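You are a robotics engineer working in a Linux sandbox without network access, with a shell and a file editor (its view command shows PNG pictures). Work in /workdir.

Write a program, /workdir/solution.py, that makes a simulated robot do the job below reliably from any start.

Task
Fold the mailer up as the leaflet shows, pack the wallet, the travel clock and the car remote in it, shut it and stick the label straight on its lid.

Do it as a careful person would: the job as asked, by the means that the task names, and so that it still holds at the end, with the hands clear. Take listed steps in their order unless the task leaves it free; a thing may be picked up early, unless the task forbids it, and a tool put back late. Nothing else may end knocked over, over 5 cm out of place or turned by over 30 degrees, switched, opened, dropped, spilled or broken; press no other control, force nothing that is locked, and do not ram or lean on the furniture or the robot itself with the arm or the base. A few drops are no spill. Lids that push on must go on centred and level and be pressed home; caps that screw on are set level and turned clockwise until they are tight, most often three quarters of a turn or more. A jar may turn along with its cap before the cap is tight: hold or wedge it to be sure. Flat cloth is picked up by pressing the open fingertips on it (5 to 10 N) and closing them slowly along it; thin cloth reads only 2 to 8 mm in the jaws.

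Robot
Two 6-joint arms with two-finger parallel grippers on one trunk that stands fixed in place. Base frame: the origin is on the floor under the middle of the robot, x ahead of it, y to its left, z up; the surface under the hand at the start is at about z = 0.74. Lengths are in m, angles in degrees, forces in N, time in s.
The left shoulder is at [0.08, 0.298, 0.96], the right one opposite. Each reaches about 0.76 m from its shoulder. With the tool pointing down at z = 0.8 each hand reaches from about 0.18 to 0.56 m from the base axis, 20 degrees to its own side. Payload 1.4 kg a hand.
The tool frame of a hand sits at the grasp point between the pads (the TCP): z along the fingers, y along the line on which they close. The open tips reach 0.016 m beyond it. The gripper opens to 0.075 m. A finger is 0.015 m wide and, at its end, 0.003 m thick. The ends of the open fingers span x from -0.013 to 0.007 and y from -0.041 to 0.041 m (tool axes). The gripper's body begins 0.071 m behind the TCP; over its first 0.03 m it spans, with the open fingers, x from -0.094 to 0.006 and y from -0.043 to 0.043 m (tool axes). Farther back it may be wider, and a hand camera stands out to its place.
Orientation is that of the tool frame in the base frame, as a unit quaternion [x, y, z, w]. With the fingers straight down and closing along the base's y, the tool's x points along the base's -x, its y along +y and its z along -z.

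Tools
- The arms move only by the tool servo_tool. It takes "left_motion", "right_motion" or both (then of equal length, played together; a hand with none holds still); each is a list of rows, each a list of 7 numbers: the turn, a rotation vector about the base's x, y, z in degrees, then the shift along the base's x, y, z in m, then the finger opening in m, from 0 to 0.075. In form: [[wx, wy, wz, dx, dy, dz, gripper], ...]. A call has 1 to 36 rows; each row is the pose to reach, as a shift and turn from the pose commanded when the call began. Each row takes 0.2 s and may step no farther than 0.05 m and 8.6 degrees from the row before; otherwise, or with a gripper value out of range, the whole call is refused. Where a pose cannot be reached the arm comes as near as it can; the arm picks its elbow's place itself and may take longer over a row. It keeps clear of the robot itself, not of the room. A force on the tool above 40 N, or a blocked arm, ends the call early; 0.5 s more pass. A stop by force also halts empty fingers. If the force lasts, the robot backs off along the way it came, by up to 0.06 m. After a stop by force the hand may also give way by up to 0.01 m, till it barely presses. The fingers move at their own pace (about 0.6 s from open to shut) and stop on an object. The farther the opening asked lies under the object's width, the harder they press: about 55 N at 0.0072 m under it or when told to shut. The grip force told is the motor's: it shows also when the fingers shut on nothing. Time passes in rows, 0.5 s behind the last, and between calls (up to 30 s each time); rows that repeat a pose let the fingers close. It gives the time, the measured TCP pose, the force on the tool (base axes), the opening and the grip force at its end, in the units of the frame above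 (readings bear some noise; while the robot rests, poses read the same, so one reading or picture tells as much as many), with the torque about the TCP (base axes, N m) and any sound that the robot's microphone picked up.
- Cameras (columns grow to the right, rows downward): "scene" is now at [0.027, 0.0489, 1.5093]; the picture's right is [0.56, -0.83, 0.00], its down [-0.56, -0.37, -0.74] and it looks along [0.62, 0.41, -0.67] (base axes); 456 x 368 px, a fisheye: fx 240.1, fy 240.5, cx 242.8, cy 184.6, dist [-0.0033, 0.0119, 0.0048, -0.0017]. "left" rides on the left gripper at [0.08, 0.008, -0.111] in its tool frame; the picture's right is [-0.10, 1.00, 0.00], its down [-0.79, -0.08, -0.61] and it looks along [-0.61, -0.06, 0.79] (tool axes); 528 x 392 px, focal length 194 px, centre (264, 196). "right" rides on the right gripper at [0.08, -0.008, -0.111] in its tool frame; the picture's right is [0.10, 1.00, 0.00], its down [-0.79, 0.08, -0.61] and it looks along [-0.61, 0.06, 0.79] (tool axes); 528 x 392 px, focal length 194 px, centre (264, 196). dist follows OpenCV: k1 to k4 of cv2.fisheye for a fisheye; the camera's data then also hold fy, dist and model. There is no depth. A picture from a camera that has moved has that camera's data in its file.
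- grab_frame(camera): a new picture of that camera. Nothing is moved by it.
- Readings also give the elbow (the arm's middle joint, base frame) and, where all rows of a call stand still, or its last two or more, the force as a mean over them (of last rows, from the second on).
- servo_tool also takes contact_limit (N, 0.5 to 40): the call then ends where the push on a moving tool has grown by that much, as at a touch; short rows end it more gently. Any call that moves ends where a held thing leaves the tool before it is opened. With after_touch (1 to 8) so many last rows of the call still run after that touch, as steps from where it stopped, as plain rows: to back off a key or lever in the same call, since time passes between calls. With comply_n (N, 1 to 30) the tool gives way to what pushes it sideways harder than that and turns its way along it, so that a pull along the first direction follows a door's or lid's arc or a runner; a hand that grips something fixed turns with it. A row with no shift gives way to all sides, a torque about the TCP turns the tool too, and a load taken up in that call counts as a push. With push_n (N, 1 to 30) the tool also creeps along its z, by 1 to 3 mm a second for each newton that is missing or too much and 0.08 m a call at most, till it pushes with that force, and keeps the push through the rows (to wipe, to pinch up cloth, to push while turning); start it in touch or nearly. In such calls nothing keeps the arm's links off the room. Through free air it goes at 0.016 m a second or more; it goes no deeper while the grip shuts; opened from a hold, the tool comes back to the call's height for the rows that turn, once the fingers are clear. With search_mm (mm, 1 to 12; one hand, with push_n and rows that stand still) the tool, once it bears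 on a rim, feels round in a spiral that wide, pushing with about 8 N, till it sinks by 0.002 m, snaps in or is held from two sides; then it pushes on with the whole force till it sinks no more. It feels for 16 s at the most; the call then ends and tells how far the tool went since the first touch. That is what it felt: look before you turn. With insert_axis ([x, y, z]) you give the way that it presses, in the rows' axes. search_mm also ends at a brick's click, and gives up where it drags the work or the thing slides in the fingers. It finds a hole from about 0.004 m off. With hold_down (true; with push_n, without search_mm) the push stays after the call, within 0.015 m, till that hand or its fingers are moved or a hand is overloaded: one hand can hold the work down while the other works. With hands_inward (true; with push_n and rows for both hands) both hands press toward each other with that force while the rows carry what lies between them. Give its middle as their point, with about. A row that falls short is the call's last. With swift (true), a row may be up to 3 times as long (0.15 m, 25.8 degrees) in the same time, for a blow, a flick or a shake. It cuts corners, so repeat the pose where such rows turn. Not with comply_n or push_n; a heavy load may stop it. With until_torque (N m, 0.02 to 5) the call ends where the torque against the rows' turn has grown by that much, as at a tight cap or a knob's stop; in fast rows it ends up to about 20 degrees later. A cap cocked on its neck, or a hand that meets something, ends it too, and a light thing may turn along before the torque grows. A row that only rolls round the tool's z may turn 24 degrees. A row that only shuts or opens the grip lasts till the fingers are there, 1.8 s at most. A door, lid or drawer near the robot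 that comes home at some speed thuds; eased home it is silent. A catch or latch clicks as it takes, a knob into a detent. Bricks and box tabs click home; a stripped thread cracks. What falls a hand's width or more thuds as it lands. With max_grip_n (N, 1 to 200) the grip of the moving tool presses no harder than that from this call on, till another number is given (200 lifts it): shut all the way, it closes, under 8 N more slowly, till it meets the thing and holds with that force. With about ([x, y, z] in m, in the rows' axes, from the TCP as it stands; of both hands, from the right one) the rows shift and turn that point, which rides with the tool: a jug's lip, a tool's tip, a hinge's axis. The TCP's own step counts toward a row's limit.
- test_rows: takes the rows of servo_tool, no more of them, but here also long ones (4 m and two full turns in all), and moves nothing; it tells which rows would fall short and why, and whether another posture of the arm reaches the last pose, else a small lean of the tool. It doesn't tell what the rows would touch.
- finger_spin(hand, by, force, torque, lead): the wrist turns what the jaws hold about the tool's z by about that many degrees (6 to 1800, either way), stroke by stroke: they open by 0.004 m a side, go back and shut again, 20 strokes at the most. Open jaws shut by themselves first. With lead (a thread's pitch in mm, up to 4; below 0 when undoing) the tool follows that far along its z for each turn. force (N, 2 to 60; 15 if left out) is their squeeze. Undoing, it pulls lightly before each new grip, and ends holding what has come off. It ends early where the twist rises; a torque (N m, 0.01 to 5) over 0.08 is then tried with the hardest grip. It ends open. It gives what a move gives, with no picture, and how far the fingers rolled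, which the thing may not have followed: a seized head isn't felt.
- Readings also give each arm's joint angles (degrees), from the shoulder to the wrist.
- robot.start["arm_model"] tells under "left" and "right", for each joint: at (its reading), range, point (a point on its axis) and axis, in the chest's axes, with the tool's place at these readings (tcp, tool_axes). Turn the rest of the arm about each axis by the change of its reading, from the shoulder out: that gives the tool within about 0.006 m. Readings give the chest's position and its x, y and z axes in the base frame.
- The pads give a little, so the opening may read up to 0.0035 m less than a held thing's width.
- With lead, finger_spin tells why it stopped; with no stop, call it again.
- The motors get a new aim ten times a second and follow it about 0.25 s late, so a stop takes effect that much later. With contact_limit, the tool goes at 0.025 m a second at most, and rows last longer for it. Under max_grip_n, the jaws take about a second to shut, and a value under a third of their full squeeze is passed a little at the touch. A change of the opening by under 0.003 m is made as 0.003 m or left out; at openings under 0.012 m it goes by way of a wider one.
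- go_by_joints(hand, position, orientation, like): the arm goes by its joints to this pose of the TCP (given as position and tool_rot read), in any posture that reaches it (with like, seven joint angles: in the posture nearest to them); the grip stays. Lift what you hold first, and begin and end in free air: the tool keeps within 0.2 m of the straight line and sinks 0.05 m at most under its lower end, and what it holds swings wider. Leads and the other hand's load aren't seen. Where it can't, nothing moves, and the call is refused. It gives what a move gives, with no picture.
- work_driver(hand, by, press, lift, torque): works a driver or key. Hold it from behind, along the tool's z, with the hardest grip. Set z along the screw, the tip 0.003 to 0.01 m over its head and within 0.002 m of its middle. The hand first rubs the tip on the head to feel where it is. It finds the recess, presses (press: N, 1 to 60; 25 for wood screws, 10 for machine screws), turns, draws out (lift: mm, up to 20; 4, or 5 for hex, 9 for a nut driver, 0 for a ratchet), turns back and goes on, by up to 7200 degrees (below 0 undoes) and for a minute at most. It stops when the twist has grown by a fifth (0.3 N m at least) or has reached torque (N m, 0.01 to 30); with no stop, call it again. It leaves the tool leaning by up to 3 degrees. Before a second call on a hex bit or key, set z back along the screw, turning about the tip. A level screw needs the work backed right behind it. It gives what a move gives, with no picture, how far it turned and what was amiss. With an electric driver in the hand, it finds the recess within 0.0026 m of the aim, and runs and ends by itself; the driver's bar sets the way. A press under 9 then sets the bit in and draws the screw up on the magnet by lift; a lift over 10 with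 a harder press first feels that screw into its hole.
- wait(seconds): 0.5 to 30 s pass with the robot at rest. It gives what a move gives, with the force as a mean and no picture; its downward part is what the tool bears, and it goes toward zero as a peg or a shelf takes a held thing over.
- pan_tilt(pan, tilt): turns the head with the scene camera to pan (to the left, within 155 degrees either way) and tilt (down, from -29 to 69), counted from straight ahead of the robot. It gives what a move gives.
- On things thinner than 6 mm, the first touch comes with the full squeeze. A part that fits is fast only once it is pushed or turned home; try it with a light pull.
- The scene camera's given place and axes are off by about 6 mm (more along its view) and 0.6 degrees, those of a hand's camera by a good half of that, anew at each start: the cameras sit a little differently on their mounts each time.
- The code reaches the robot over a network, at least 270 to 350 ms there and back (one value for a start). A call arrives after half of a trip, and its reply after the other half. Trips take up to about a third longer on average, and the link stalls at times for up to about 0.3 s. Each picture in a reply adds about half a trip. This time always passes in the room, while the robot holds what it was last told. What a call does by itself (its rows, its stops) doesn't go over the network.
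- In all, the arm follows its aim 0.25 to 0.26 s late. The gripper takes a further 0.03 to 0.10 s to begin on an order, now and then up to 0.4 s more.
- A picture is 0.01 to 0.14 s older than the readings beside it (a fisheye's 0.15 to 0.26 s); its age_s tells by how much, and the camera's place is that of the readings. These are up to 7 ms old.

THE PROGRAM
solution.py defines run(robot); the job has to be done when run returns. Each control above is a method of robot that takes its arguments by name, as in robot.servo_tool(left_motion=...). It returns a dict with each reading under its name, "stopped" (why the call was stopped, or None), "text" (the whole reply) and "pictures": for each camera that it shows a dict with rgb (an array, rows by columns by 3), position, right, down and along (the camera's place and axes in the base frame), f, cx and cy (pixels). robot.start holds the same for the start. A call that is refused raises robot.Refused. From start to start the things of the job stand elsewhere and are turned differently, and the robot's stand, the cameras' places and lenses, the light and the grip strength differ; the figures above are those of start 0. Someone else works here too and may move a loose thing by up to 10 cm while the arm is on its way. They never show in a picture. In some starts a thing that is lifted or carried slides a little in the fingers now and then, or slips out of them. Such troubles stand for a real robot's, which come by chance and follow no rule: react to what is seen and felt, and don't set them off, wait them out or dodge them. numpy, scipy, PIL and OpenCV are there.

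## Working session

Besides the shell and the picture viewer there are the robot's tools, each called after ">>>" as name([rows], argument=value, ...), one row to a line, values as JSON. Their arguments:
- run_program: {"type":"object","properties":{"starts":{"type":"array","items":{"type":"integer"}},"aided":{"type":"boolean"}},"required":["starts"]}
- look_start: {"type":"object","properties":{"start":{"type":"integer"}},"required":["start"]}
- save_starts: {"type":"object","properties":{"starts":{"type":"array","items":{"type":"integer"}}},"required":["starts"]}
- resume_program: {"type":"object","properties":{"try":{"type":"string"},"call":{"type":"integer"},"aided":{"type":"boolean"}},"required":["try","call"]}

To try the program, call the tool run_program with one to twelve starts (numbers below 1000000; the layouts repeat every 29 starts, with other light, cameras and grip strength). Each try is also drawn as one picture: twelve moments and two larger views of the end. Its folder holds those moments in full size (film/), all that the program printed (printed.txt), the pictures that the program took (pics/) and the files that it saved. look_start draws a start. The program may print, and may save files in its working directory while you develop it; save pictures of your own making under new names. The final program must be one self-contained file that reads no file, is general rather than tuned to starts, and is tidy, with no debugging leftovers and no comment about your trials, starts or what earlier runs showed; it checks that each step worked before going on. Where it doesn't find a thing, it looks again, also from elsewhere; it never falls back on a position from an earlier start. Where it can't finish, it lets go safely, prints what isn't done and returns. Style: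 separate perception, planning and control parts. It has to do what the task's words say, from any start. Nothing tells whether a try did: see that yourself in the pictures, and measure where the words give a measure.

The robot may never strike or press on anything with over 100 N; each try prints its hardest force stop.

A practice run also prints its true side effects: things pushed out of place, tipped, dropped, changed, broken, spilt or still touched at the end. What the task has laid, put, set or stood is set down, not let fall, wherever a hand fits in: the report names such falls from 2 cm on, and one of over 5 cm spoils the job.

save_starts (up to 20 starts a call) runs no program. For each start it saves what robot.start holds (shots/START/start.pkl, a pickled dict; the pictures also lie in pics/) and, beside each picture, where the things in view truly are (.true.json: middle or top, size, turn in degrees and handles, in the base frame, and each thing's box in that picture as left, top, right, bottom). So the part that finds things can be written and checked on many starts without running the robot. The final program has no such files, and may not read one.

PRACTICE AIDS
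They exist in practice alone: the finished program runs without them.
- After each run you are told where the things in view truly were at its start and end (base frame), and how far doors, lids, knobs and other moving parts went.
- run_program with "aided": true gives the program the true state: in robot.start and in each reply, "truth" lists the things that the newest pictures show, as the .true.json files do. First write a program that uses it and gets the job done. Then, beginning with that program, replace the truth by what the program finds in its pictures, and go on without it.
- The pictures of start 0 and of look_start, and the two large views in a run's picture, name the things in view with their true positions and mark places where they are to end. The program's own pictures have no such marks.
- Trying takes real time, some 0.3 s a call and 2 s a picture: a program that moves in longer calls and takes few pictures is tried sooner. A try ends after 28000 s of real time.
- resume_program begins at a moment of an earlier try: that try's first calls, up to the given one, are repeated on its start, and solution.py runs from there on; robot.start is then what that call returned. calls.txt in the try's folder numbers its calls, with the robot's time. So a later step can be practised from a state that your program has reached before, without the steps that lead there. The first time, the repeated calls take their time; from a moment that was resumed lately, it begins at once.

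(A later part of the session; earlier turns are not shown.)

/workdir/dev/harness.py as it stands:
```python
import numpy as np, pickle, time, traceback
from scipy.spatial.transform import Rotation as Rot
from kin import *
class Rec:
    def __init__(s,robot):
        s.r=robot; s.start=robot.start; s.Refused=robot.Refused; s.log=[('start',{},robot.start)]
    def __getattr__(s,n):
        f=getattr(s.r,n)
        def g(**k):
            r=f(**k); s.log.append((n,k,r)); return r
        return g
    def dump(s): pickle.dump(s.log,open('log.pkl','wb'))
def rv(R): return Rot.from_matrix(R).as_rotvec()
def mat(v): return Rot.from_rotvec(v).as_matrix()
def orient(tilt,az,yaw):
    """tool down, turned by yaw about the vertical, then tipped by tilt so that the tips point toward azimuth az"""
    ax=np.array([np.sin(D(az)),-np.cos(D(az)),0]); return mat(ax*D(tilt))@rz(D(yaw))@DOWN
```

```bash
cd /workdir; ls; ls dev; wc -l dev/*.py; cat solution.py; ls runs | tail -20
```

```text
dev
pics
runs
shots
solution.py
start0
v
__pycache__
clear.py
d1.py
d2.py
dry.py
flatfit.py
geo.py
harness.py
kin.py
lib0.py
lib1.py
lib2.py
lib3.py
lib4.py
opt.py
out.sh
p4.pkl
p4b.pkl
r.sh
res.sh
s066.py
s_left.py
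show.py
t1.py
t10.py
t11.py
t12.py
t13.py
t14.py
t15.py
t16.py
t2.py
t3.py
t4.py
t5.py
t6.py
t7.py
t8.py
t9.py
util.py
view.py
   38 dev/clear.py
    9 dev/d1.py
   14 dev/d2.py
    4 dev/dry.py
   38 dev/flatfit.py
   90 dev/geo.py
   17 dev/harness.py
   31 dev/kin.py
  129 dev/lib0.py
   31 dev/lib1.py
   36 dev/lib2.py
   50 dev/lib3.py
  192 dev/lib4.py
   40 dev/opt.py
    8 dev/s066.py
   22 dev/s_left.py
   12 dev/show.py
   27 dev/t1.py
   24 dev/t10.py
   16 dev/t11.py
   14 dev/t12.py
    7 dev/t13.py
   13 dev/t14.py
   12 dev/t15.py
   15 dev/t16.py
   37 dev/t2.py
   34 dev/t3.py
   13 dev/t4.py
   22 dev/t5.py
   17 dev/t6.py
   15 dev/t7.py
   12 dev/t8.py
    9 dev/t9.py
   34 dev/util.py
   21 dev/view.py
 1103 total
import sys; sys.path.insert(0,'/workdir/dev')
from lib4 import *
def run(robot):
    b=Bot(robot); b.load('/workdir/runs/071_start11/V.pkl'); R,L=Side(b,1),Side(b,-1); S=L; w='l'
    try:
        S.move(w=[clamp(S,16)],hold=0); S.move(w=[clamp(S,0)],hold=4); b.st('shut',''); tab(b,w)
        dropfront(R); b.goto(r=R.P([200,-60,200],10,28,45))
        S.move(w=[clamp(S,0,0,14)]); b.st('down',w); tab(b,w)
        for lam in (8,14,20,26):
            S.move(w=[clamp(S,0,lam,14)],hold=2); tab(b,w)
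            if not DRY[0]: print('   lam',lam,np.degrees(rv(b.arm['left'].pose(b.q('left'))[1]@clamp(S,0)[1].T)).round(1),b.last['left_ft_torque'],b.tr()['tilt'],b.ang().get('lwt'))
            if heard(b,0): break
        b.st('end',w); b.save('p')
    finally: b.r.dump()
056_start11
057_start11
058_start11
059_start11
060_start0
061_start11
062_start11
063_start11
064_start11
065_start11
066_start11
067_start0
067_start11
067_start15
067_start19
068_start11
069_start11
070_start11
071_start11
072_start11
```

```bash
cd /workdir; cat dev/lib0.py dev/lib1.py
```

```text
"""experiment library"""
import numpy as np, cv2, pickle, time, re
from scipy.optimize import least_squares
from scipy.spatial.transform import Rotation as Rot
from kin import *
from harness import Rec, orient, mat, rv
import flatfit as ff
from util import camR, project, ray, onplane
np.set_printoptions(suppress=True,linewidth=200,precision=3)
CAM={h:(mat(D(v)),np.array([0.08,0.008*SIDE[h],-0.111])) for h,v in (('left',[-28.47,-31.35,91.76]),('right',[-30.6,-27.71,81.09]))}
K=np.array([194.55,263.5,195.5,0]); SAG=D([0,0.05,0.05,0.48,1.1,1.1]); TZ=0.74
def grav(h,a):
    p,R,P,A=chain(h,a)
    C=np.array([(P[1]+P[2])/2,(P[2]+P[3])/2,(P[3]+P[4])/2,P[4],P[4]+R@[0.005,0,0.08]]); m=np.array([1.47,0.98,0.47,0.4,0.7])*9.81
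    out=np.zeros(6)
    for j in range(1,6):
        d=m[j-1:]@(C[j-1:]-P[j]); out[j]=-d[1]*A[j,0]+d[0]*A[j,1]
    return out
class Arm:
    def __init__(s,h): s.h=h; s.x=np.zeros(18); s.b0=np.array([0.06,0.3*SIDE[h],0.96]); s.cmd=None; s.g=0.075; s.goal=None
    def pose(s,a,x=None,tau=None):
        x=s.x if x is None else x
        p,T=fk(s.h,a+D(x[:6])+SAG*(grav(s.h,a) if tau is None else tau)); B=mat(D(x[12:15]))
        return B@(p-s.b0)+s.b0+x[15:18]/1000,B@T
    def cam(s,a,x=None,tau=None):
        x=s.x if x is None else x
        p,T=s.pose(a,x,tau); return T@mat(D(x[6:9]))@CAM[s.h][0],p+T@(CAM[s.h][1]+x[9:12]/1000)
    def solve(s,p,R,F=None):
        if F is not None:
            a,m=s.solve(p,R); t,T,P,A=chain(s.h,a); t=t+T@[0,0,0.016]
            return a+(np.cross(t-P,F)*A).sum(1)/STIFF,m
        B=mat(D(s.x[12:15])); a,m=ik(s.h,B.T@(np.asarray(p)-s.b0-s.x[15:18]/1000)+s.b0,B.T@R)
        a=a-D(s.x[:6]); return a-SAG*grav(s.h,a),m
STIFF=np.array([80,80,80,16,11.5,11.])
PRIOR=np.r_[0.7,1,1,1.5,1.5,3,[.25]*3,[3.5]*3,[.5]*3,[5]*3]
class Bot:
    def __init__(s,robot):
        s.r=Rec(robot); s.last=robot.start; s.arm={h:Arm(h) for h in SIDE}; s.box=np.zeros(3)
    def save(s,name):
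        pickle.dump((s.arm,s.box,len(s.r.log)-1+getattr(s,'n0',0),{k:v for k,v in s.__dict__.items() if k.startswith('k_')}),open(name+'.pkl','wb')); print('CHECKPOINT',name,len(s.r.log)-1+getattr(s,'n0',0))
    def load(s,path): s.arm,s.box,s.n0,ex=pickle.load(open(path,'rb')); s.__dict__.update(ex)
    def q(s,h):
        a=ik(h,np.array(s.last[h+'_position']),Rot.from_quat(s.last[h+'_tool_rot']).as_matrix())[0]
        return 0.5*(a+joints(h,s.last[h+'_joint angles']))
    def anchor(s,h,p,R):
        s.last=s.r.go_by_joints(hand=h,position=list(map(float,p)),orientation=Rot.from_matrix(R).as_quat().tolist()); s.arm[h].cmd=ik(h,np.array(p),R)[0]; s.arm[h].goal=(np.array(p,float),R)
    def play(s,paths,hold=1,**kw):
        """paths: hand -> list of (joint angles, grip)"""
        n=max(len(v) for v in paths.values())+hold
        paths={h:list(v)+[v[-1]]*(n-len(v)) for h,v in paths.items()}
        i=0
        while i<n:
            args={}
            for h,v in paths.items():
                p0,R0=fk(h,s.arm[h].cmd); rows=[]
                for a,g in v[i:i+36]:
                    p,R=fk(h,a); rows.append([*map(float,np.degrees(rv(R@R0.T))),*map(float,p-p0),float(g)])
                args[h+'_motion']=rows; s.arm[h].cmd,s.arm[h].g=v[i:i+36][-1]
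            s.last=s.r.servo_tool(**args,**kw)
            if s.last['stopped']:
                if 'held thing' not in s.last['stopped']: raise RuntimeError(s.last['stopped'])
                print('STOP',s.last['stopped'][:60]); back={}; i+=int(re.search(r'row (\d+)',s.last['stopped'])[1])
                for h,A in s.arm.items():
                    if h in paths: A.cmd,A.g=paths[h][i-1]
                    a=ik(h,np.array(s.last[h+'_position']),Rot.from_quat(s.last[h+'_tool_rot']).as_matrix())[0]; back[h]=[(a+(A.cmd-a)*k/5,A.g) for k in range(1,6)]; A.cmd=a
                Bot.play(s,back)
            else: i+=36
            for k in s.last:
                if not k.startswith(('left_','right_','chest','head pan','stopped','text','time_s','truth','pictures')) and 'joints allow' not in k: print('NOTE',k,s.last[k])
                if 'out of reach' in k: raise RuntimeError(k)
        return s.last
    def jpath(s,h,p,R,g=None,v=0.04):
        A=s.arm[h]; a0=A.cmd; a1,m=A.solve(p,R); g=A.g if g is None else g
        if m<0: print('UNREACHABLE',h,p,np.degrees(a1))
        for n in range(1,100):
            Q=[a0+(a1-a0)*i/n for i in range(n+1)]; P=[fk(h,a) for a in Q]
            if all(np.linalg.norm(P[i][0]-P[i+1][0])<v and np.linalg.norm(rv(P[i][1]@P[i+1][1].T))<D(8) for i in range(n)): break
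        A.goal=(np.array(p,float),R); return [(a,g) for a in Q[1:]]
    def lpath(s,h,way,v=0.01,w=6,g=None):
        A=s.arm[h]; out=[]; g=A.g if g is None else g
        for wp in way:
            p,R=wp[:2]; g=wp[2] if len(wp)>2 and wp[2] is not None else g; F0=getattr(A,'F',np.zeros(3)); F=np.array(wp[3],float) if len(wp)>3 else np.zeros(3); A.F=F
            p0,R0=A.goal; p=np.array(p,float); d=rv(R@R0.T); n=max(1,int(np.ceil(max(np.linalg.norm(p-p0)/v,np.linalg.norm(d)/D(w),np.linalg.norm(F-F0)/2.5))))
            for i in range(1,n+1):
                a,m=A.solve(p0+(p-p0)*i/n,mat(d*i/n)@R0,F0+(F-F0)*i/n); out.append((a,g))
                if m<0: print('UNREACHABLE',h,p,np.degrees(a))
            A.goal=(p,R)
        return out
    def go(s,h,p,R,g=None): return s.play({h:s.jpath(h,p,R,g)},2)
    def line(s,h,way,v=0.01,g=None,hold=2,**kw): return s.play({h:s.lpath(h,way,v,g=g)},hold,**kw)
    def pic(s,c):
        p=s.r.grab_frame(camera=c)['pictures'][c]
        if c in SIDE: p['q']=s.q(c); p['pose']=s.arm[c].cam(p['q'])
        p['tools']={h:s.arm[h].pose(s.q(h))+(s.last[h+'_width'],) for h in SIDE}; p['box']=s.box.copy()
        return p
    def calibrate(s,box):
        s.box=np.array(box,float); P,N=ff.samples(); obs=[]; rng=np.random.default_rng(0)
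        M=rz(box[2]); c=np.array([box[0],box[1],TZ]); mid=c+M@[0,0.05,0]
        for h in SIDE:
            sd=SIDE[h]; s.go(h,[0.33,0.15*sd,0.97],DOWN)
            for tilt,az,yaw,z in [(0,0,0,.95),(35,-90,-30,.9),(35,0,0,.97),(20,-45,-120,.92),(30,60,-90,.9),(10,180,-45,.88),(40,-120,-70,.95),(25,-45,45,.95)]:
                R=orient(tilt,az*sd,yaw*sd); v=R@[-0.2,0,0.98]; p=mid+v*(z-TZ)/v[2]-R@[0.05,0,0]; p[2]=z
                if s.arm[h].solve(p,R)[1]<0.05: print('skip',h,tilt,az,yaw); continue
                s.go(h,p,R); pc=s.pic(h); Rc,o=pc['pose']
                Rc,o,good,q,n,r=ff.fitpose(pc['rgb'],M.T@Rc,M.T@(o-c),K,P,N)
                if good.sum()>120 and r.std()<0.5: obs.append((h,pc['q'],Rc,o,grav(h,pc['q'])))
                else: print('bad fit',good.sum(),r.std())
            s.go(h,[0.33,0.15*sd,0.97],DOWN); s.go(h,[0.25,0.45*sd,1.0],orient(0,0,30*sd))
        def res(x):
            M=rz(box[2]+x[38]/1000); c=np.array([box[0]+x[36]/1000,box[1]+x[37]/1000,TZ]); out=[]
            for h,a,Rc,o,tau in obs:
                R2,o2=s.arm[h].cam(a,x[:18] if h=='left' else x[18:36],tau)
                out+=list((o2-M@o-c)*1000/0.45)+list(np.degrees(rv(R2@(M@Rc).T))/0.07)
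            return np.r_[out,x[:18]/PRIOR,x[18:36]/PRIOR,x[36:]/np.array(s.boxprior)]
        x=least_squares(res,np.zeros(39)).x; print('cal',len(obs),res(x)[:-39].std(),x[36:]); print(x[:18]); print(x[18:36])
        s.arm['left'].x=x[:18]; s.arm['right'].x=x[18:36]; s.box=s.box+x[36:]/1000
        for h in SIDE: s.arm[h].goal=s.arm[h].pose(s.arm[h].cmd)
    boxprior=[0.5,0.5,3]
    def W(s,p): return rz(s.box[2])@(np.array(p,float)/1000)+[s.box[0],s.box[1],TZ]
    def B(s,p): return rz(s.box[2]).T@(p-np.array([s.box[0],s.box[1],TZ]))*1000
    def tip(s,h,pb,tilt,az,yaw,pt=(0,0,0.016)):
        """tool pose with tool point pt at the box-frame point pb (mm); az, yaw in the frame in which the box stands at -90"""
        R=rz(s.box[2]+np.pi/2)@orient(tilt,az,yaw); return s.W(pb)-R@np.array(pt),R
    def where(s,h,pt=(0,0,0.016)):
        p,R=s.arm[h].pose(s.q(h)); return s.B(p+R@np.array(pt)).round(1)
    def rep(s,h,tag=''):
        A=s.arm[h]; print(tag,h[0],'cmd',s.B(A.goal[0]+A.goal[1]@[0,0,0.016]).round(1),'is',s.where(h),'dq',np.degrees(s.q(h)-A.cmd).round(2),'F',(rz(s.box[2]).T@s.last.get(h+'_mean force',s.last[h+'_contact_force'])).round(1),'w',s.last[h+'_width'])
    def truth(s):
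        print('  truth',' '.join(''.join(w[0] for w in t['name'].split()[1:])+'=%.0f'%t['now'] for t in s.last.get('truth',[]) if abs(t.get('now',0))>0.6),[(t['centre'],t['yaw'],t['tilt']) for t in s.last.get('truth',[]) if t['name']=='mailer'])
"""experiment library, with friction feed-forward"""
from lib0 import *
import lib0
LAG=D([0.15,0.28,0.24,0.17,0.22,0.2])
class Bot(lib0.Bot):
    verbose=False
    def play(s,paths,hold=1,**kw):
        out={}
        for h,v in paths.items():
            A=s.arm[h]; des=getattr(A,'des',A.cmd); sg=getattr(A,'sg',np.zeros(6)); o=[]
            for it in v:
                a,g=it[:2]; a0=it[2] if len(it)>2 else a
                sg=np.clip(sg+(a0-des)/D(0.08),-1,1); des=a0; o.append((a+sg*LAG,g))
            A.des,A.sg=des,sg; out[h]=o
        return super().play(out,hold,**kw)
    def lpath(s,h,way,v=0.01,w=6,g=None):
        A=s.arm[h]; out=[]; g=A.g if g is None else g
        for wp in way:
            p,R=wp[:2]; g=wp[2] if len(wp)>2 and wp[2] is not None else g; F0=getattr(A,'F',np.zeros(3)); F=np.array(wp[3],float) if len(wp)>3 else np.zeros(3); A.F=F
            p0,R0=A.goal; p=np.array(p,float); d=rv(R@R0.T); n=max(1,int(np.ceil(max(np.linalg.norm(p-p0)/v,np.linalg.norm(d)/D(w),np.linalg.norm(F-F0)/2.5)-1e-6)))
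            for i in range(1,n+1):
                pi,Ri=p0+(p-p0)*i/n,mat(d*i/n)@R0
                a,m=A.solve(pi,Ri,F0+(F-F0)*i/n); out.append((a,g,A.solve(pi,Ri)[0]))
                if m<0: raise RuntimeError('UNREACHABLE %s %s %s'%(h,p,np.degrees(a).round()))
            A.goal=(p,R)
        return out
    def Fb(s,f): return rz(s.box[2])@np.array(f,float)
    def rep(s,h,tag=''):
        A=s.arm[h]; print(tag,h[0],'cmd',s.B(A.goal[0]+A.goal[1]@[0,0,0.016]).round(1),'is',s.where(h),'F',(rz(s.box[2]).T@s.last.get(h+'_mean force',s.last[h+'_contact_force'])).round(1),'w',s.last[h+'_width'],s.last.get('sound',''))
    def ang(s):
        return {''.join(w[0] for w in t['name'].split()[1:]):t['now'] for t in s.last.get('truth',[]) if 'now' in t}
```

```bash
cd /workdir; cat dev/lib2.py dev/lib3.py dev/lib4.py
```

```text
"""experiment library: box-frame waypoints"""
from lib1 import *
import lib1, lib0
def solve(s,p,R,F=None,pt=(0,0,0.016)):
    B=mat(D(s.x[12:15])); a,m=ik(s.h,B.T@(np.asarray(p)-s.b0-s.x[15:18]/1000)+s.b0,B.T@R)
    a=a-D(s.x[:6]); a=a-SAG*grav(s.h,a)
    if F is not None:
        t,T,P,A=chain(s.h,a); tau=(np.cross(t+T@np.array(getattr(s,'pt',pt))-P,F)*A).sum(1); a=a+tau*(1/STIFF+SAG)
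    return a,m
lib0.Arm.solve=solve
def cs(a): return np.cos(D(a)),np.sin(D(a))
class Bot(lib1.Bot):
    def T(s,p,tilt,az,yaw,g=0,F=(0,0,0),side=0,px=0,s_=0):
        """waypoint: fingertip (side 0: between the fingers, +-1: that finger's inner corner) at box point p"""
        pt=(px/1000,side*g/2000,0.016-s_/1000); return s.tip(None,p,tilt,az,yaw,pt)+(g/1000,s.Fb(F),pt)
    def lpath(s,h,way,v=0.01,w=6,g=None):
        A=s.arm[h]; out=[]
        for wp in way:
            if len(wp)>4: A.pt=wp[4]
            out+=super().lpath(h,[wp],v,w,g)
        return out
    def goto(s,**k):
        s.play({{'l':'left','r':'right'}[h]:s.jpath({'l':'left','r':'right'}[h],*w[:3]) for h,w in k.items()},1)
    def move(s,v=0.01,hold=2,**k):
        s.play({{'l':'left','r':'right'}[h]:s.lpath({'l':'left','r':'right'}[h],w,v) for h,w in k.items()},hold)
    def st(s,tag='',hands='lr'):
        o=[]
        for h in SIDE:
            if h[0] in hands: o+=[h[0],s.where(h,getattr(s.arm[h],'pt',(0,0,0.016))).round().astype(int),(rz(s.box[2]).T@s.last.get(h+'_mean force',s.last[h+'_contact_force'])).round().astype(int)]
        m=[(s.B(np.array(t['centre'])).round().astype(int),round(t['yaw']-np.degrees(s.box[2])),t['tilt']) for t in s.last.get('truth',[]) if t['name']=='mailer']
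        print(tag,*o,' '.join('%s=%.0f'%kv for kv in sorted(s.ang().items()) if abs(kv[1])>0.6),*(m[0] if m else ()),*[str(v) for k,v in s.last.items() if 'sound' in k or 'heard' in k])
    def look(s,*c):
        for k in c or ('scene',): s.pic({'l':'left','r':'right'}.get(k,k))
    def retrue(s):
        for t in s.last.get('truth',[]):
            if t['name']=='mailer': s.box=np.array([*t['centre'][:2],D(t['yaw'])])
from lib2 import *
import lib2, lib0, geo
from geo import ori, frames, on, fmt
DRY=[None]
class Bot(lib2.Bot):
    exp=None; skip=()
    def __init__(s,robot):
        if robot is not None: return super().__init__(robot)
        s.r=type('R',(),{'dump':lambda s:0,'log':[]})(); s.worst={}
    def load(s,path):
        super().load(path)
        if DRY[0] is not None:
            old=s.box.copy(); s.box=np.array([*DRY[0][:2],D(DRY[0][2])]); M=rz(s.box[2]-old[2]); sh=lambda p: M@(p-[*old[:2],0])+[*s.box[:2],0]
            for h,A in s.arm.items():
                if A.goal[0][2]<0.97 and abs(A.goal[0][1])<0.3: A.goal=(sh(A.goal[0]),M@A.goal[1]); A.des=A.cmd=A.solve(*A.goal)[0]
    def P(s,p,R,g=0,F=(0,0,0),side=0,d=0,px=0):
        pt=np.array((px/1000,side*g/2000,0.016-d/1000)); R=rz(s.box[2]+np.pi/2)@R
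        return s.W(p)-R@pt,R,g/1000,s.Fb(F),pt
    def tr(s,name='mailer'):
        for t in s.last.get('truth',[]):
            if t['name']==name: return t
    def play(s,paths,hold=1,**kw):
        if DRY[0] is None: return super().play(paths,hold,**kw)
        S=geo.Scene([*s.box[:2],np.degrees(s.box[2])]); n=max(map(len,paths.values()))
        def put(k,v): s.worst[k]=min(s.worst.get(k,(1e9,)),v)
        for i in sorted({*range(0,n,3),n-1}):
            A={}
            for h,v in paths.items(): it=v[min(i,len(v)-1)]; s.arm[h].cmd,s.arm[h].g=it[:2]; s.arm[h].des=it[2] if len(it)>2 else it[0]
            for h in SIDE:
                a=s.arm[h].cmd; A[h]=dict(h=h,a=a,parts=geo.armparts(h,a,s.arm[h].g))
                if h not in paths: continue
                lim=np.minimum(a-LO,HI-a); put(h[0]+'m',(np.degrees(lim.min()),'J%d'%(lim.argmin()+1))); put(h[0]+'p',geo.plat(A[h]))
                d=np.linalg.norm(fk(h,a)[0]-fk(h,s.arm[h].des)[0])*1000; put(h[0]+'o',(140-d,'offset'))
                if a[2]<D(30): put(h[0]+'e',(np.degrees(a[2])-14,'far'))
            put('aa',geo.pair(A['left']['parts'],A['right']['parts']))
            if s.exp is not None:
                F=s.exp(i/max(1,n-1)) if callable(s.exp) else s.exp; F=F if 'base' in F else frames(F)
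                for h in SIDE:
                    p,R=s.arm[h].pose(getattr(s.arm[h],'des',s.arm[h].cmd)); a=ik(h,p,R)[0]
                    put(h[0]+'b',S.vsbox(dict(h=h,a=a,parts=geo.armparts(h,a,s.arm[h].g),tip=p+R@[0,0,0.016]),F,s.skip,28))
    def st(s,tag='',hands='lr'):
        if DRY[0] is None: return super().st(tag,hands)
        o=[k+'='+fmt(v) for k,v in s.worst.items() if v[0]<{'a':20,'m':6,'e':8,'p':10,'b':8,'o':10}[k[1]]]; s.worst={}
        if o: print('  ',tag,*o)
    def look(s,*c):
        if DRY[0] is None: super().look(*c)
    def save(s,n):
        if DRY[0] is None: super().save(n)
    def retrue(s):
        if DRY[0] is None: super().retrue()
from lib3 import *
import lib3
I=lambda a,x,y: float(np.interp(a,x,y))
class Side:
    """waypoints written for the right hand working, mirrored for s=-1; w = worker, h = holder"""
    def __init__(z,b,s): z.b=b; z.s=s; z.n={'w':'r' if s>0 else 'l','h':'l' if s>0 else 'r'}
    def P(z,p,fwd,lean,yaw,g=0,F=(0,0,0),side=0,px=0,d=0,head=0):
        s=z.s; return z.b.P([s*p[0],p[1],p[2]],ori(fwd,s*lean,s*yaw,s*head),g,(s*F[0],F[1],F[2]),s*side,d,px)
    def move(z,v=0.01,hold=2,**k): z.b.move(v,hold,**{z.n[a]:w for a,w in k.items()})
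    def goto(z,**k): z.b.goto(**{z.n[a]:w for a,w in k.items()})
    def H(z,x,y,h,F=(0,0,0),fw=0,ln=-30,yaw=-90): return z.P([x,y,h],fw,ln,yaw,0,F,px=5)
def wait(b,t):
    if DRY[0] is None: b.last=b.r.wait(seconds=t)
def rotx(a): return rx(D(a))
def Q(S,p,R,g=0,F=(0,0,0),side=0,d=16,px=0):
    """waypoint with the tool's axes R given in the box frame for the right hand; mirrored for the left"""
    s=S.s; b=S.b; M=np.diag([s,1,1.]); R=M@R@np.diag([1,s,1.])
    return b.P(M@np.array(p,float),rz(-np.pi/2)@R,g,M@np.array(F,float),s*side,d,px)
def bo(*a): return rz(np.pi/2)@ori(*a)
def prise(S,N=8,top=100):
    E=lambda x,z,n=0,d=0: S.P([x,-22,z],10,10,0,25,(-n,0,-d),-1,5)
    H=lambda z,F=(0,0,0): S.H(142,10,z,F,10,-35,0)
    S.goto(w=E(256,60)); S.goto(h=H(50))
    def A(a,r=70.2,k=1):
        c,s=cs(a); n=k*I(a,[30,70],[N,4]); f=k*min(1.7,a*0.16)
        return S.P([176+r*c,-22,0.5+r*s],10,I(a,[0,100],[10,20]),0,25,(-n*c-f*s,0,f*c-n*s),-1,5)
    S.move(h=[H(3),H(3,[2,0,-14])],w=[E(256,10),E(256,1),E(256,1,0,1.5)],hold=0)
    S.move(0.003,w=[E(249,0,2,1.5),E(246,0,4,3)],hold=0)
    S.move(h=[H(3,[N-4,0,-10-N])],w=[E(246,0,N,3)])
    S.move(0.004,w=[A(a) for a in range(4,41,4)]); S.b.st('p40','')
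    S.move(0.006,h=[H(3,[2,0,-14])],w=[A(a) for a in range(45,top+1,5)]); S.b.st('peak','')
    S.move(w=[A(top,k=0),A(top,95,0)]); S.b.st('rest','')
    S.move(h=[H(3),H(60)],w=[S.P([240,-22,110],10,10,0,25)])
def grip(S,a=90,fw=0,g=0,r=48,y=0,tilt=0,fz=0,lift=0,off=0,dy=0):
    """hand on the inner wall that stands at a; the base tilted about its front (tilt>0) or back (tilt<0) hinge"""
    c,s=cs(a); p=np.array([175+r*c+off*s,y,2+r*s-off*c]); R=ry(D(90-a))@bo(fw,0,0)
    h=np.array([0,-49 if tilt>0 else 49,1.5]); T=rotx(tilt)
    return Q(S,T@(p-h)+h+[0,dy,lift],T@R,g,(0,0,-fz))
def _ang(s):
    T={''.join(w[0] for w in t['name'].split()[1:]):t for t in s.last.get('truth',[]) if 'now' in t}; o={k:t['now'] for k,t in T.items()}
    for k,t in T.items():
        if k[1:] in('fe','be') and k[1]+'w' not in o:
            a=rz(s.box[2]).T@t['axis']; a=a*(1 if k[0]=='l' else -1)*(1 if k[1]=='b' else -1); o[k[1]+'w']=np.degrees(np.arctan2(a[2],a[1]*(1 if k[1]=='b' else -1)))
    return {k:v for k,v in o.items() if abs(v)>1.5}
Bot.ang=_ang
def axes(u,n):
    """tool axes: z along u, y as near n as can be"""
    z=np.array(u,float); z/=np.linalg.norm(z); y=n-z*(z@n); y/=np.linalg.norm(y); return np.stack([np.cross(y,z),y,z],1)
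def sweep(b,key,a0,a1,**k): b.exp=lambda t: {**k,key:a0+(a1-a0)*t}
def front(S,a,f=1,x=-50,off=0):
    c,s=cs(a); F=f*I(a,[40,80,145],[0.5,3,3.5])
    if a<90: p=[x,-49-72*c-1.5*s-3-off,1.5+72*s-15]; F=(0,F,0)
    else: p=[x,-49-57*c-4.5*s,1.5+57*s-3*c]; F=(0,F*s,F*c)
    return Q(S,p,bo(18,15,90),0,F,d=0)
def back(S,a,f=1,x=62,r=192,g=50,off=0):
    c,s=cs(a); n=np.array([0,-s,c]); u=bo(I(a,[35,90,145],[25,0,10]),I(a,[35,90,145],[55,55,35]),0)[:,2]
    F=f*I(a,[35,80,145],[0.3,1.2,1.3]); gap=1.5+off+(83-x)*max(0,-u@n)/abs(u[0])
    return Q(S,np.array([x,49+r*c,1.5+r*s])-gap*n,axes(u,n),g,F*n,side=-1,d=0)
def ear(S,k,a,w,f=1,r=38,v=33,off=0):
    """k: 'f' or 'b'; w: the wall's angle at rest"""
    c,s=cs(a); F=f*I(a,[0,15,150],[0,1.8,2.8]); ang={k+'w':w+F*c*v*0.18,'r'+k+'e':a}; Re,te=frames(ang)['r'+k+'e']; n=Re[:,2]
    if k=='f': R=bo(I(a,[0,60,150],[28,32,25]),I(a,[0,60,150],[30,30,52]),I(a,[0,60,150],[-45,-45,-25]))
    else: x=[0,20,40,60,85]; R=bo(I(a,x,[-18,-18,-15,30,48]),I(a,x,[60,58,50,42,30]),I(a,x,[45,45,25,-15,-30]))
    gap=abs(n@R[:,0])*6.5+abs(n@R[:,1])*3+off
    return Q(S,Re@[95+r,(49+v)*(1 if k=='b' else -1),-gap]+te,R,0,F*n,d=0)
def side(S,ow,iw,g=0,n=0,fw=25,r=48):
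    """pinch on the inner wall with the outer wall raised by ow"""
    c,s=cs(ow); c2,s2=cs(ow+iw); p=[98+77*c+r*c2,0,2+77*s+r*s2]
    return Q(S,p,ry(D(90-ow-iw))@bo(fw,0,0),g,(-n*c,0,-n*s))
def fork(S,x,z,g=75,F=(0,0,0),fw=27,y=2,ln=0): return Q(S,[x,y,z],bo(fw,ln,0),g,F,side=1,d=0)
def palm(S,x,z,g,f=0,fw=44,y=-32): return Q(S,[x,y,z],bo(fw,0,0),g,(0,0,-f),d=76,px=8)
def setgrip(b,h,n):
    if DRY[0] is None: A=b.arm[h]; b.play({h:[(A.cmd,A.g,A.des)]},0,max_grip_n=n)
def heard(b,n0): return DRY[0] is None and any('click' in str(r.get('heard','')) for _,_,r in b.r.log[n0:])
def roll(S):
    b=S.b; h={'r':'right','l':'left'}[S.n['w']]; w=S.n['w']
    def K(x,z,ln,g=75,F=(0,0,0),y=5): return Q(S,[x,y,z],ry(D(ln))@bo(36,0,0),g,F,side=1,d=0)
    def V(ow,th,L,F=2):
        u=np.array(cs(ow)); n=np.array([-u[1],u[0]]); t=I(th,[105,170],[12,55]); A=[98,1.5]+72*u+6*np.array(cs(ow+t))
        P=A+48*np.array(cs(ow+th))+2*np.array(cs(ow+th-90)); O=[98,1.5]+L*u-1.5*n; d=O-P
        return K(*P,np.degrees(np.arctan2(-d[1],d[0])),np.hypot(*d),(F*n[0],0,F*n[1]),I(th,[105,170],[5,10]))
    S.move(0.02,w=[K(215,150,50),K(200,85,50)]); b.st('near',w)
    S.move(0.006,w=[K(x,z,50,F=F) for x,z,F in [(134,97,(-1,0,0)),(112,83,(-1,0,-1))]]); b.st('over',w)
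    S.move(0.006,w=[V(45,105,66,1)],hold=3); b.st('caught',w); b.look(S.n['h'])
    S.move(0.005,w=[V(a,I(a,[45,65],[105,98]),I(a,[45,70],[66,55])) for a in range(50,91,5)]); b.st('up',w)
    S.move(0.004,w=[V(90,t,I(t,[100,165],[55,29]),1) for t in range(105,166,5)],hold=3); b.st('165',w)
    S.move(w=[palm(S,95,88,16)],hold=5); b.st('16',w)
    setgrip(b,h,8); S.move(w=[palm(S,95,82,0)],hold=8); b.st('shut',w); n0=len(b.r.log)
    for z,f in((76,3),(75,14),(75,22),(75,30)):
        S.move(0.003,w=[palm(S,95,z,0,f)],hold=3); b.st('z%d f%d'%(z,f),w)
        if heard(b,n0): break
    else:
        S.move(w=[palm(S,95,75,16,30)],hold=6); b.st('open',w)
    S.move(w=[palm(S,95,80,25)],hold=4); setgrip(b,h,200); S.move(w=[palm(S,95,160,25)]); b.st('rest',w)
def _tips():
    s=np.arange(0,50,1.5); x0=np.interp(s,[0,56],[-7,-52]); x1=np.interp(s,[0,76],[6,10]); t=np.interp(s,[0,20,40,55],[3,7,12,18])
    return np.concatenate([np.stack([x,k*t,-s],1) for x in (x0,x1,(x0+x1)/2) for k in (1,-1)])
TIPS=_tips()
def push(S,k,ang,uv,R,F=0,off=0,inward=0):
    """shut fingertips behind the flat point uv of panel k, just touching it"""
    Re,te=frames(ang)[k]; L=TIPS@R.T@Re; n,c=geo.EDG[k]; ins=((L[:,:2]+uv)@n.T-c).max(1)<0; ins[0]=True
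    return Q(S,Re@[*uv,-L[ins,2].max()-off]+te,R,0,F*Re[:,2]-inward*Re[:,0],d=0)
def ear(S,k,a,w,f=1,r=37,v=38,off=0,give=0.18):
    c,s=cs(a); F=f*I(a,[0,15,150],[0,1.8,2.8]); ang={k+'w':w+F*c*v*give,'r'+k+'e':a}
    if k=='f': R=bo(I(a,[0,60,150],[28,32,25]),I(a,[0,60,150],[30,30,52]),I(a,[0,60,150],[-45,-45,-25]))
    else: R=bo(50,I(a,[0,20,110,150],[30,24,26,12]),I(a,[0,20,60,110,150],[-38,-30,-30,-15,0]))
    return push(S,'r'+k+'e',ang,np.array([95+r,(49+v)*(1 if k=='b' else -1)]),R,F,off,f*I(a,[0,10,30,50],[0,1.5,1.5,0]) if k=='b' else 0)
def fpin(S,g,f=0,up=0,a=90,x=38):
    c,s=cs(a); r=32+up; return Q(S,[x+up*0.5,-49-r*c,1.5+r*s],rotx(90-a)@bo(0,28,90),g,(0,0,-f),d=0)
def holdfront(S,a=81,f=16):
    S.goto(w=fpin(S,30,up=110,a=a)); S.move(w=[fpin(S,30,a=a)]); S.move(w=[fpin(S,0,a=a)],hold=4); S.move(w=[fpin(S,0,4),fpin(S,0,f)])
def dropfront(S):
    S.move(w=[fpin(S,0)]); S.move(w=[fpin(S,30)],hold=3); S.move(0.02,w=[fpin(S,30,up=110)])
def ears(S,st,bw):
    b=S.b; w=S.n['w']; b.exp=st; b.skip=('fw',w+'be',w+'fe')
    E=lambda k,a,*p,**kw: ear(S,k,a,bw if k=='b' else 90,*p,give=0.18*(k=='b' and bw<85),**kw)
    S.goto(w=S.P([200,60,110],50,30,-38)); S.move(0.02,w=[E('b',0,0,off=14,r=60,v=50),E('b',0,0,off=4)]); b.st('at be',w); b.exp=None
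    S.move(0.005,w=[E('b',a) for a in range(5,146,5)]); b.st('be',w)
    wait(b,3); S.move(w=[E('b',a,0) for a in range(140,69,-10)]+[E('b',70,0,v=100,off=10)]); b.st('rest',w)
    S.goto(w=E('f',0,v=100,off=15)); S.move(w=[E('f',0,off=12)])
    S.move(0.005,w=[E('f',a) for a in range(5,150,5)]); b.st('fe',w)
    wait(b,3); S.move(w=[E('f',a,0) for a in range(140,69,-10)]+[E('f',70,0,v=100,off=10)]); b.st('rest',w)
    st.update({w+'fe':88,w+'be':88})
def repush(S,a0=55):
    S.goto(w=S.P([200,60,200],20,40,90,50)); S.goto(w=back(S,a0,0,x=120,off=10)); S.move(w=[back(S,a0,0,off=10)])
    S.move(0.015,w=[back(S,a) for a in range(a0+5,101,5)]); S.b.st('bw',S.n['w']); S.move(0.015,w=[back(S,a,0) for a in range(95,79,-5)]+[back(S,80,0,off=20),back(S,80,0,x=170,off=20)]); S.b.st('rest',S.n['w'])
def hoist(S):
    b=S.b; w=S.n['w']
    S.goto(w=S.P([230,20,170],10,40,30,30)); S.goto(w=side(S,0,50,30,r=110)); S.move(w=[side(S,0,50,30)]); S.move(w=[side(S,0,50)],hold=4); b.st('pinch',w); b.exp=None
    S.move(w=[side(S,0,a) for a in range(55,91,5)])
    S.move(w=[side(S,a,90,n=0) for a in range(5,26,5)]); b.st('ow25',w)
    S.move(w=[side(S,a,min(90,115-a),n=3) for a in range(30,71,5)]); b.st('ow',w)
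    S.move(w=[side(S,a,50) for a in range(65,34,-5)]); S.move(w=[side(S,35,50,30)],hold=4); S.move(w=[side(S,35,50,30,r=110)]); b.st('rest',w)
def back(S,a,f=1,x=62,r=192,g=50,off=0):
    c,s=cs(a); n=np.array([0,-s,c]); u=bo(I(a,[35,90,145],[25,0,10]),I(a,[35,90,145],[55,55,35]),0)[:,2]
    F=f*I(a,[35,80,145],[0.3,1.2,1.3]); gap=1.5+off+(83-x)*max(0,-u@n)/abs(u[0]); c2,s2=cs(min(a,135))
    return Q(S,np.array([x,49+r*c,1.5+r*s])-gap*n,axes(u,np.array([0,-s2,c2])),g,F*n,side=-1,d=0)
def back(S,a,f=1,x=62,r=192,g=50,off=0):
    c,s=cs(a); n=np.array([0,-s,c]); u=bo(I(a,[35,90,130,155],[25,0,5,-8]),I(a,[35,90,145],[55,55,35]),0)[:,2]
    F=f*I(a,[35,80,145],[0.3,1.2,1.3]); gap=1.5+off+(83-x)*max(0,-u@n)/abs(u[0]); c2,s2=cs(min(a,135))
    return Q(S,np.array([x,49+r*c,1.5+r*s])-gap*n,axes(u,np.array([0,-s2,c2])),g,F*n,side=-1,d=0)
def ears(S,st,bw,fw):
    b=S.b; w=S.n['w']; b.exp=st; b.skip=('fw',w+'be',w+'fe',S.n['h']+'iw'); W={'b':bw,'f':fw}
    E=lambda k,a,*p,**kw: ear(S,k,a,W[k],*p,give=0.18*(W[k]<85),**kw)
    S.goto(w=S.P([200,60,110],50,30,-38)); S.move(0.02,w=[E('b',0,0,off=14,r=60,v=50),E('b',0,0,off=4)]); b.st('at be',''); b.exp=None
    S.move(0.005,w=[E('b',a) for a in range(5,146,5)]+[E('b',a,0) for a in range(140,69,-10)]+[E('b',70,0,v=100,off=10)]); b.st('be','')
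    S.goto(w=E('f',0,v=100,off=15)); S.move(w=[E('f',0,off=12)])
    S.move(0.005,w=[E('f',a) for a in range(5,146,5)]+[E('f',a,0) for a in range(140,69,-10)]+[E('f',70,0,v=100,off=10)]); b.st('fe','')
    st.update({w+'fe':88,w+'be':88})
def roll(S,stop=False):
    b=S.b; h={'r':'right','l':'left'}[S.n['w']]; w=S.n['w']
    def K(x,z,ln,g=75,F=(0,0,0),y=5): return Q(S,[x,y,z],ry(D(ln))@bo(36,0,0),g,F,side=1,d=0)
    def V(ow,th,L,F=2):
        u=np.array(cs(ow)); n=np.array([-u[1],u[0]]); t=I(th,[105,170],[12,55]); A=[98,1.5]+72*u+6*np.array(cs(ow+t))
        P=A+48*np.array(cs(ow+th))+2*np.array(cs(ow+th-90)); O=[98,1.5]+L*u-1.5*n; d=O-P
        return K(*P,np.degrees(np.arctan2(-d[1],d[0])),np.hypot(*d),(F*n[0],0,F*n[1]),I(th,[105,170],[5,10]))
    S.move(0.02,w=[K(200,150,30,20),K(197,90,30,20)]); b.st('near','')
    S.move(0.006,w=[K(170,94,40,45),K(134,97,50,F=(-1,0,0)),K(112,83,50,F=(-1,0,-1))]); b.st('over','')
    S.move(0.006,w=[V(45,105,66,1)],hold=3); b.st('caught','')
    S.move(0.005,w=[V(a,I(a,[45,65],[105,98]),I(a,[45,70],[66,55])) for a in range(50,91,5)]); b.st('up','')
    S.move(0.004,w=[V(90,t,I(t,[100,165],[55,29]),1) for t in range(105,166,5)],hold=3); b.st('165','')
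    S.move(w=[palm(S,95,88,16)],hold=3); b.st('16','')
    if not stop: latch(S)
def latch(S):
    b=S.b; w=S.n['w']; n0=len(b.r.log)
    S.move(0.004,w=[palm(S,95,76,13,3),palm(S,95,75,13,20)],hold=1); b.st('p20',w)
    for k in range(2):
        S.move(w=[palm(S,95,75,0,20)],hold=3); b.st('shut',w)
        S.move(w=[palm(S,95,75,16,20)],hold=3); b.st('open',w)
        if heard(b,n0): break
        S.move(w=[palm(S,95,75,16,27)],hold=2); b.st('p30',w)
        if heard(b,n0): break
def ears(S,st,bw,fw):
    b=S.b; w=S.n['w']; b.exp=st; b.skip=('fw',w+'be',w+'fe',S.n['h']+'iw'); W={'b':bw,'f':fw}
    E=lambda k,a,*p,**kw: ear(S,k,a,W[k],*p,give=0.18*(W[k]<85),**kw)
    S.goto(w=S.P([200,60,110],50,30,-38)); S.move(0.02,w=[E('b',0,0,off=14,r=60,v=50),E('b',0,0,off=4)]); b.exp=None
    S.move(0.005,w=[E('b',a) for a in range(5,151,5)]); b.st('peak',''); S.move(w=[E('b',a,0) for a in range(140,69,-10)]+[E('b',70,0,v=100,off=10)],hold=0); b.st('be','')
    S.goto(w=E('f',0,v=100,off=15)); S.move(w=[E('f',0,off=12)],hold=0)
    S.move(0.005,w=[E('f',a) for a in range(5,146,5)]); b.st('peak',''); S.move(w=[E('f',a,0) for a in range(140,69,-10)]+[E('f',70,0,v=100,off=10)],hold=0); b.st('fe','')
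    st.update({w+'fe':88,w+'be':88})
def hoist(S,fw=25):
    b=S.b; w=S.n['w']; Z=lambda *a,**k: side(S,*a,fw=fw,**k)
    S.goto(w=S.P([230,20,170],10,40,30,30)); S.goto(w=Z(0,50,30,r=110)); S.move(w=[Z(0,50,30)],hold=0); S.move(w=[Z(0,50)],hold=4); b.exp=None
    S.move(w=[Z(0,a) for a in range(55,81,5)]+[Z(a,80) for a in range(5,21,5)]+[Z(a,100-a,n=3) for a in range(25,71,5)]); b.st('ow',w)
    S.move(w=[Z(a,I(a,[35,65],[50,35])) for a in range(65,34,-5)],hold=0); S.move(w=[Z(35,50,30)],hold=3); S.move(0.02,w=[Z(35,50,30,r=110)],hold=0); b.st('rest','')
def tab(b,k):
    A=b.ang() if DRY[0] is None else {}
    if all(k+n in A for n in('ow','wt','iw')):
        a=np.cumsum([A[k+n] for n in('ow','wt','iw')]); P=np.array([98,1.5])+sum(l*np.array(cs(t)) for l,t in zip((72,6,73),a)); h={'r':'right','l':'left'}[k]
        print('    tab',P.round(2),'w',b.last[h+'_width'],b.last[h+'_gripper_force'],'z',b.where(h,b.arm[h].pt)[2])
def palm(S,x,z,g,f=0,lam=0,fx=0,fw=44,y=-32): return Q(S,[x,y,z],ry(D(-lam))@bo(fw,0,0),g,(-fx,0,-f),d=76,px=8)
def clamp(S,g,lam=0,f=0,z=34,fw=36,y=0,x=95): return Q(S,[x,y,z],ry(D(-lam))@bo(fw,0,0),g,(0,0,-f),d=12)
```

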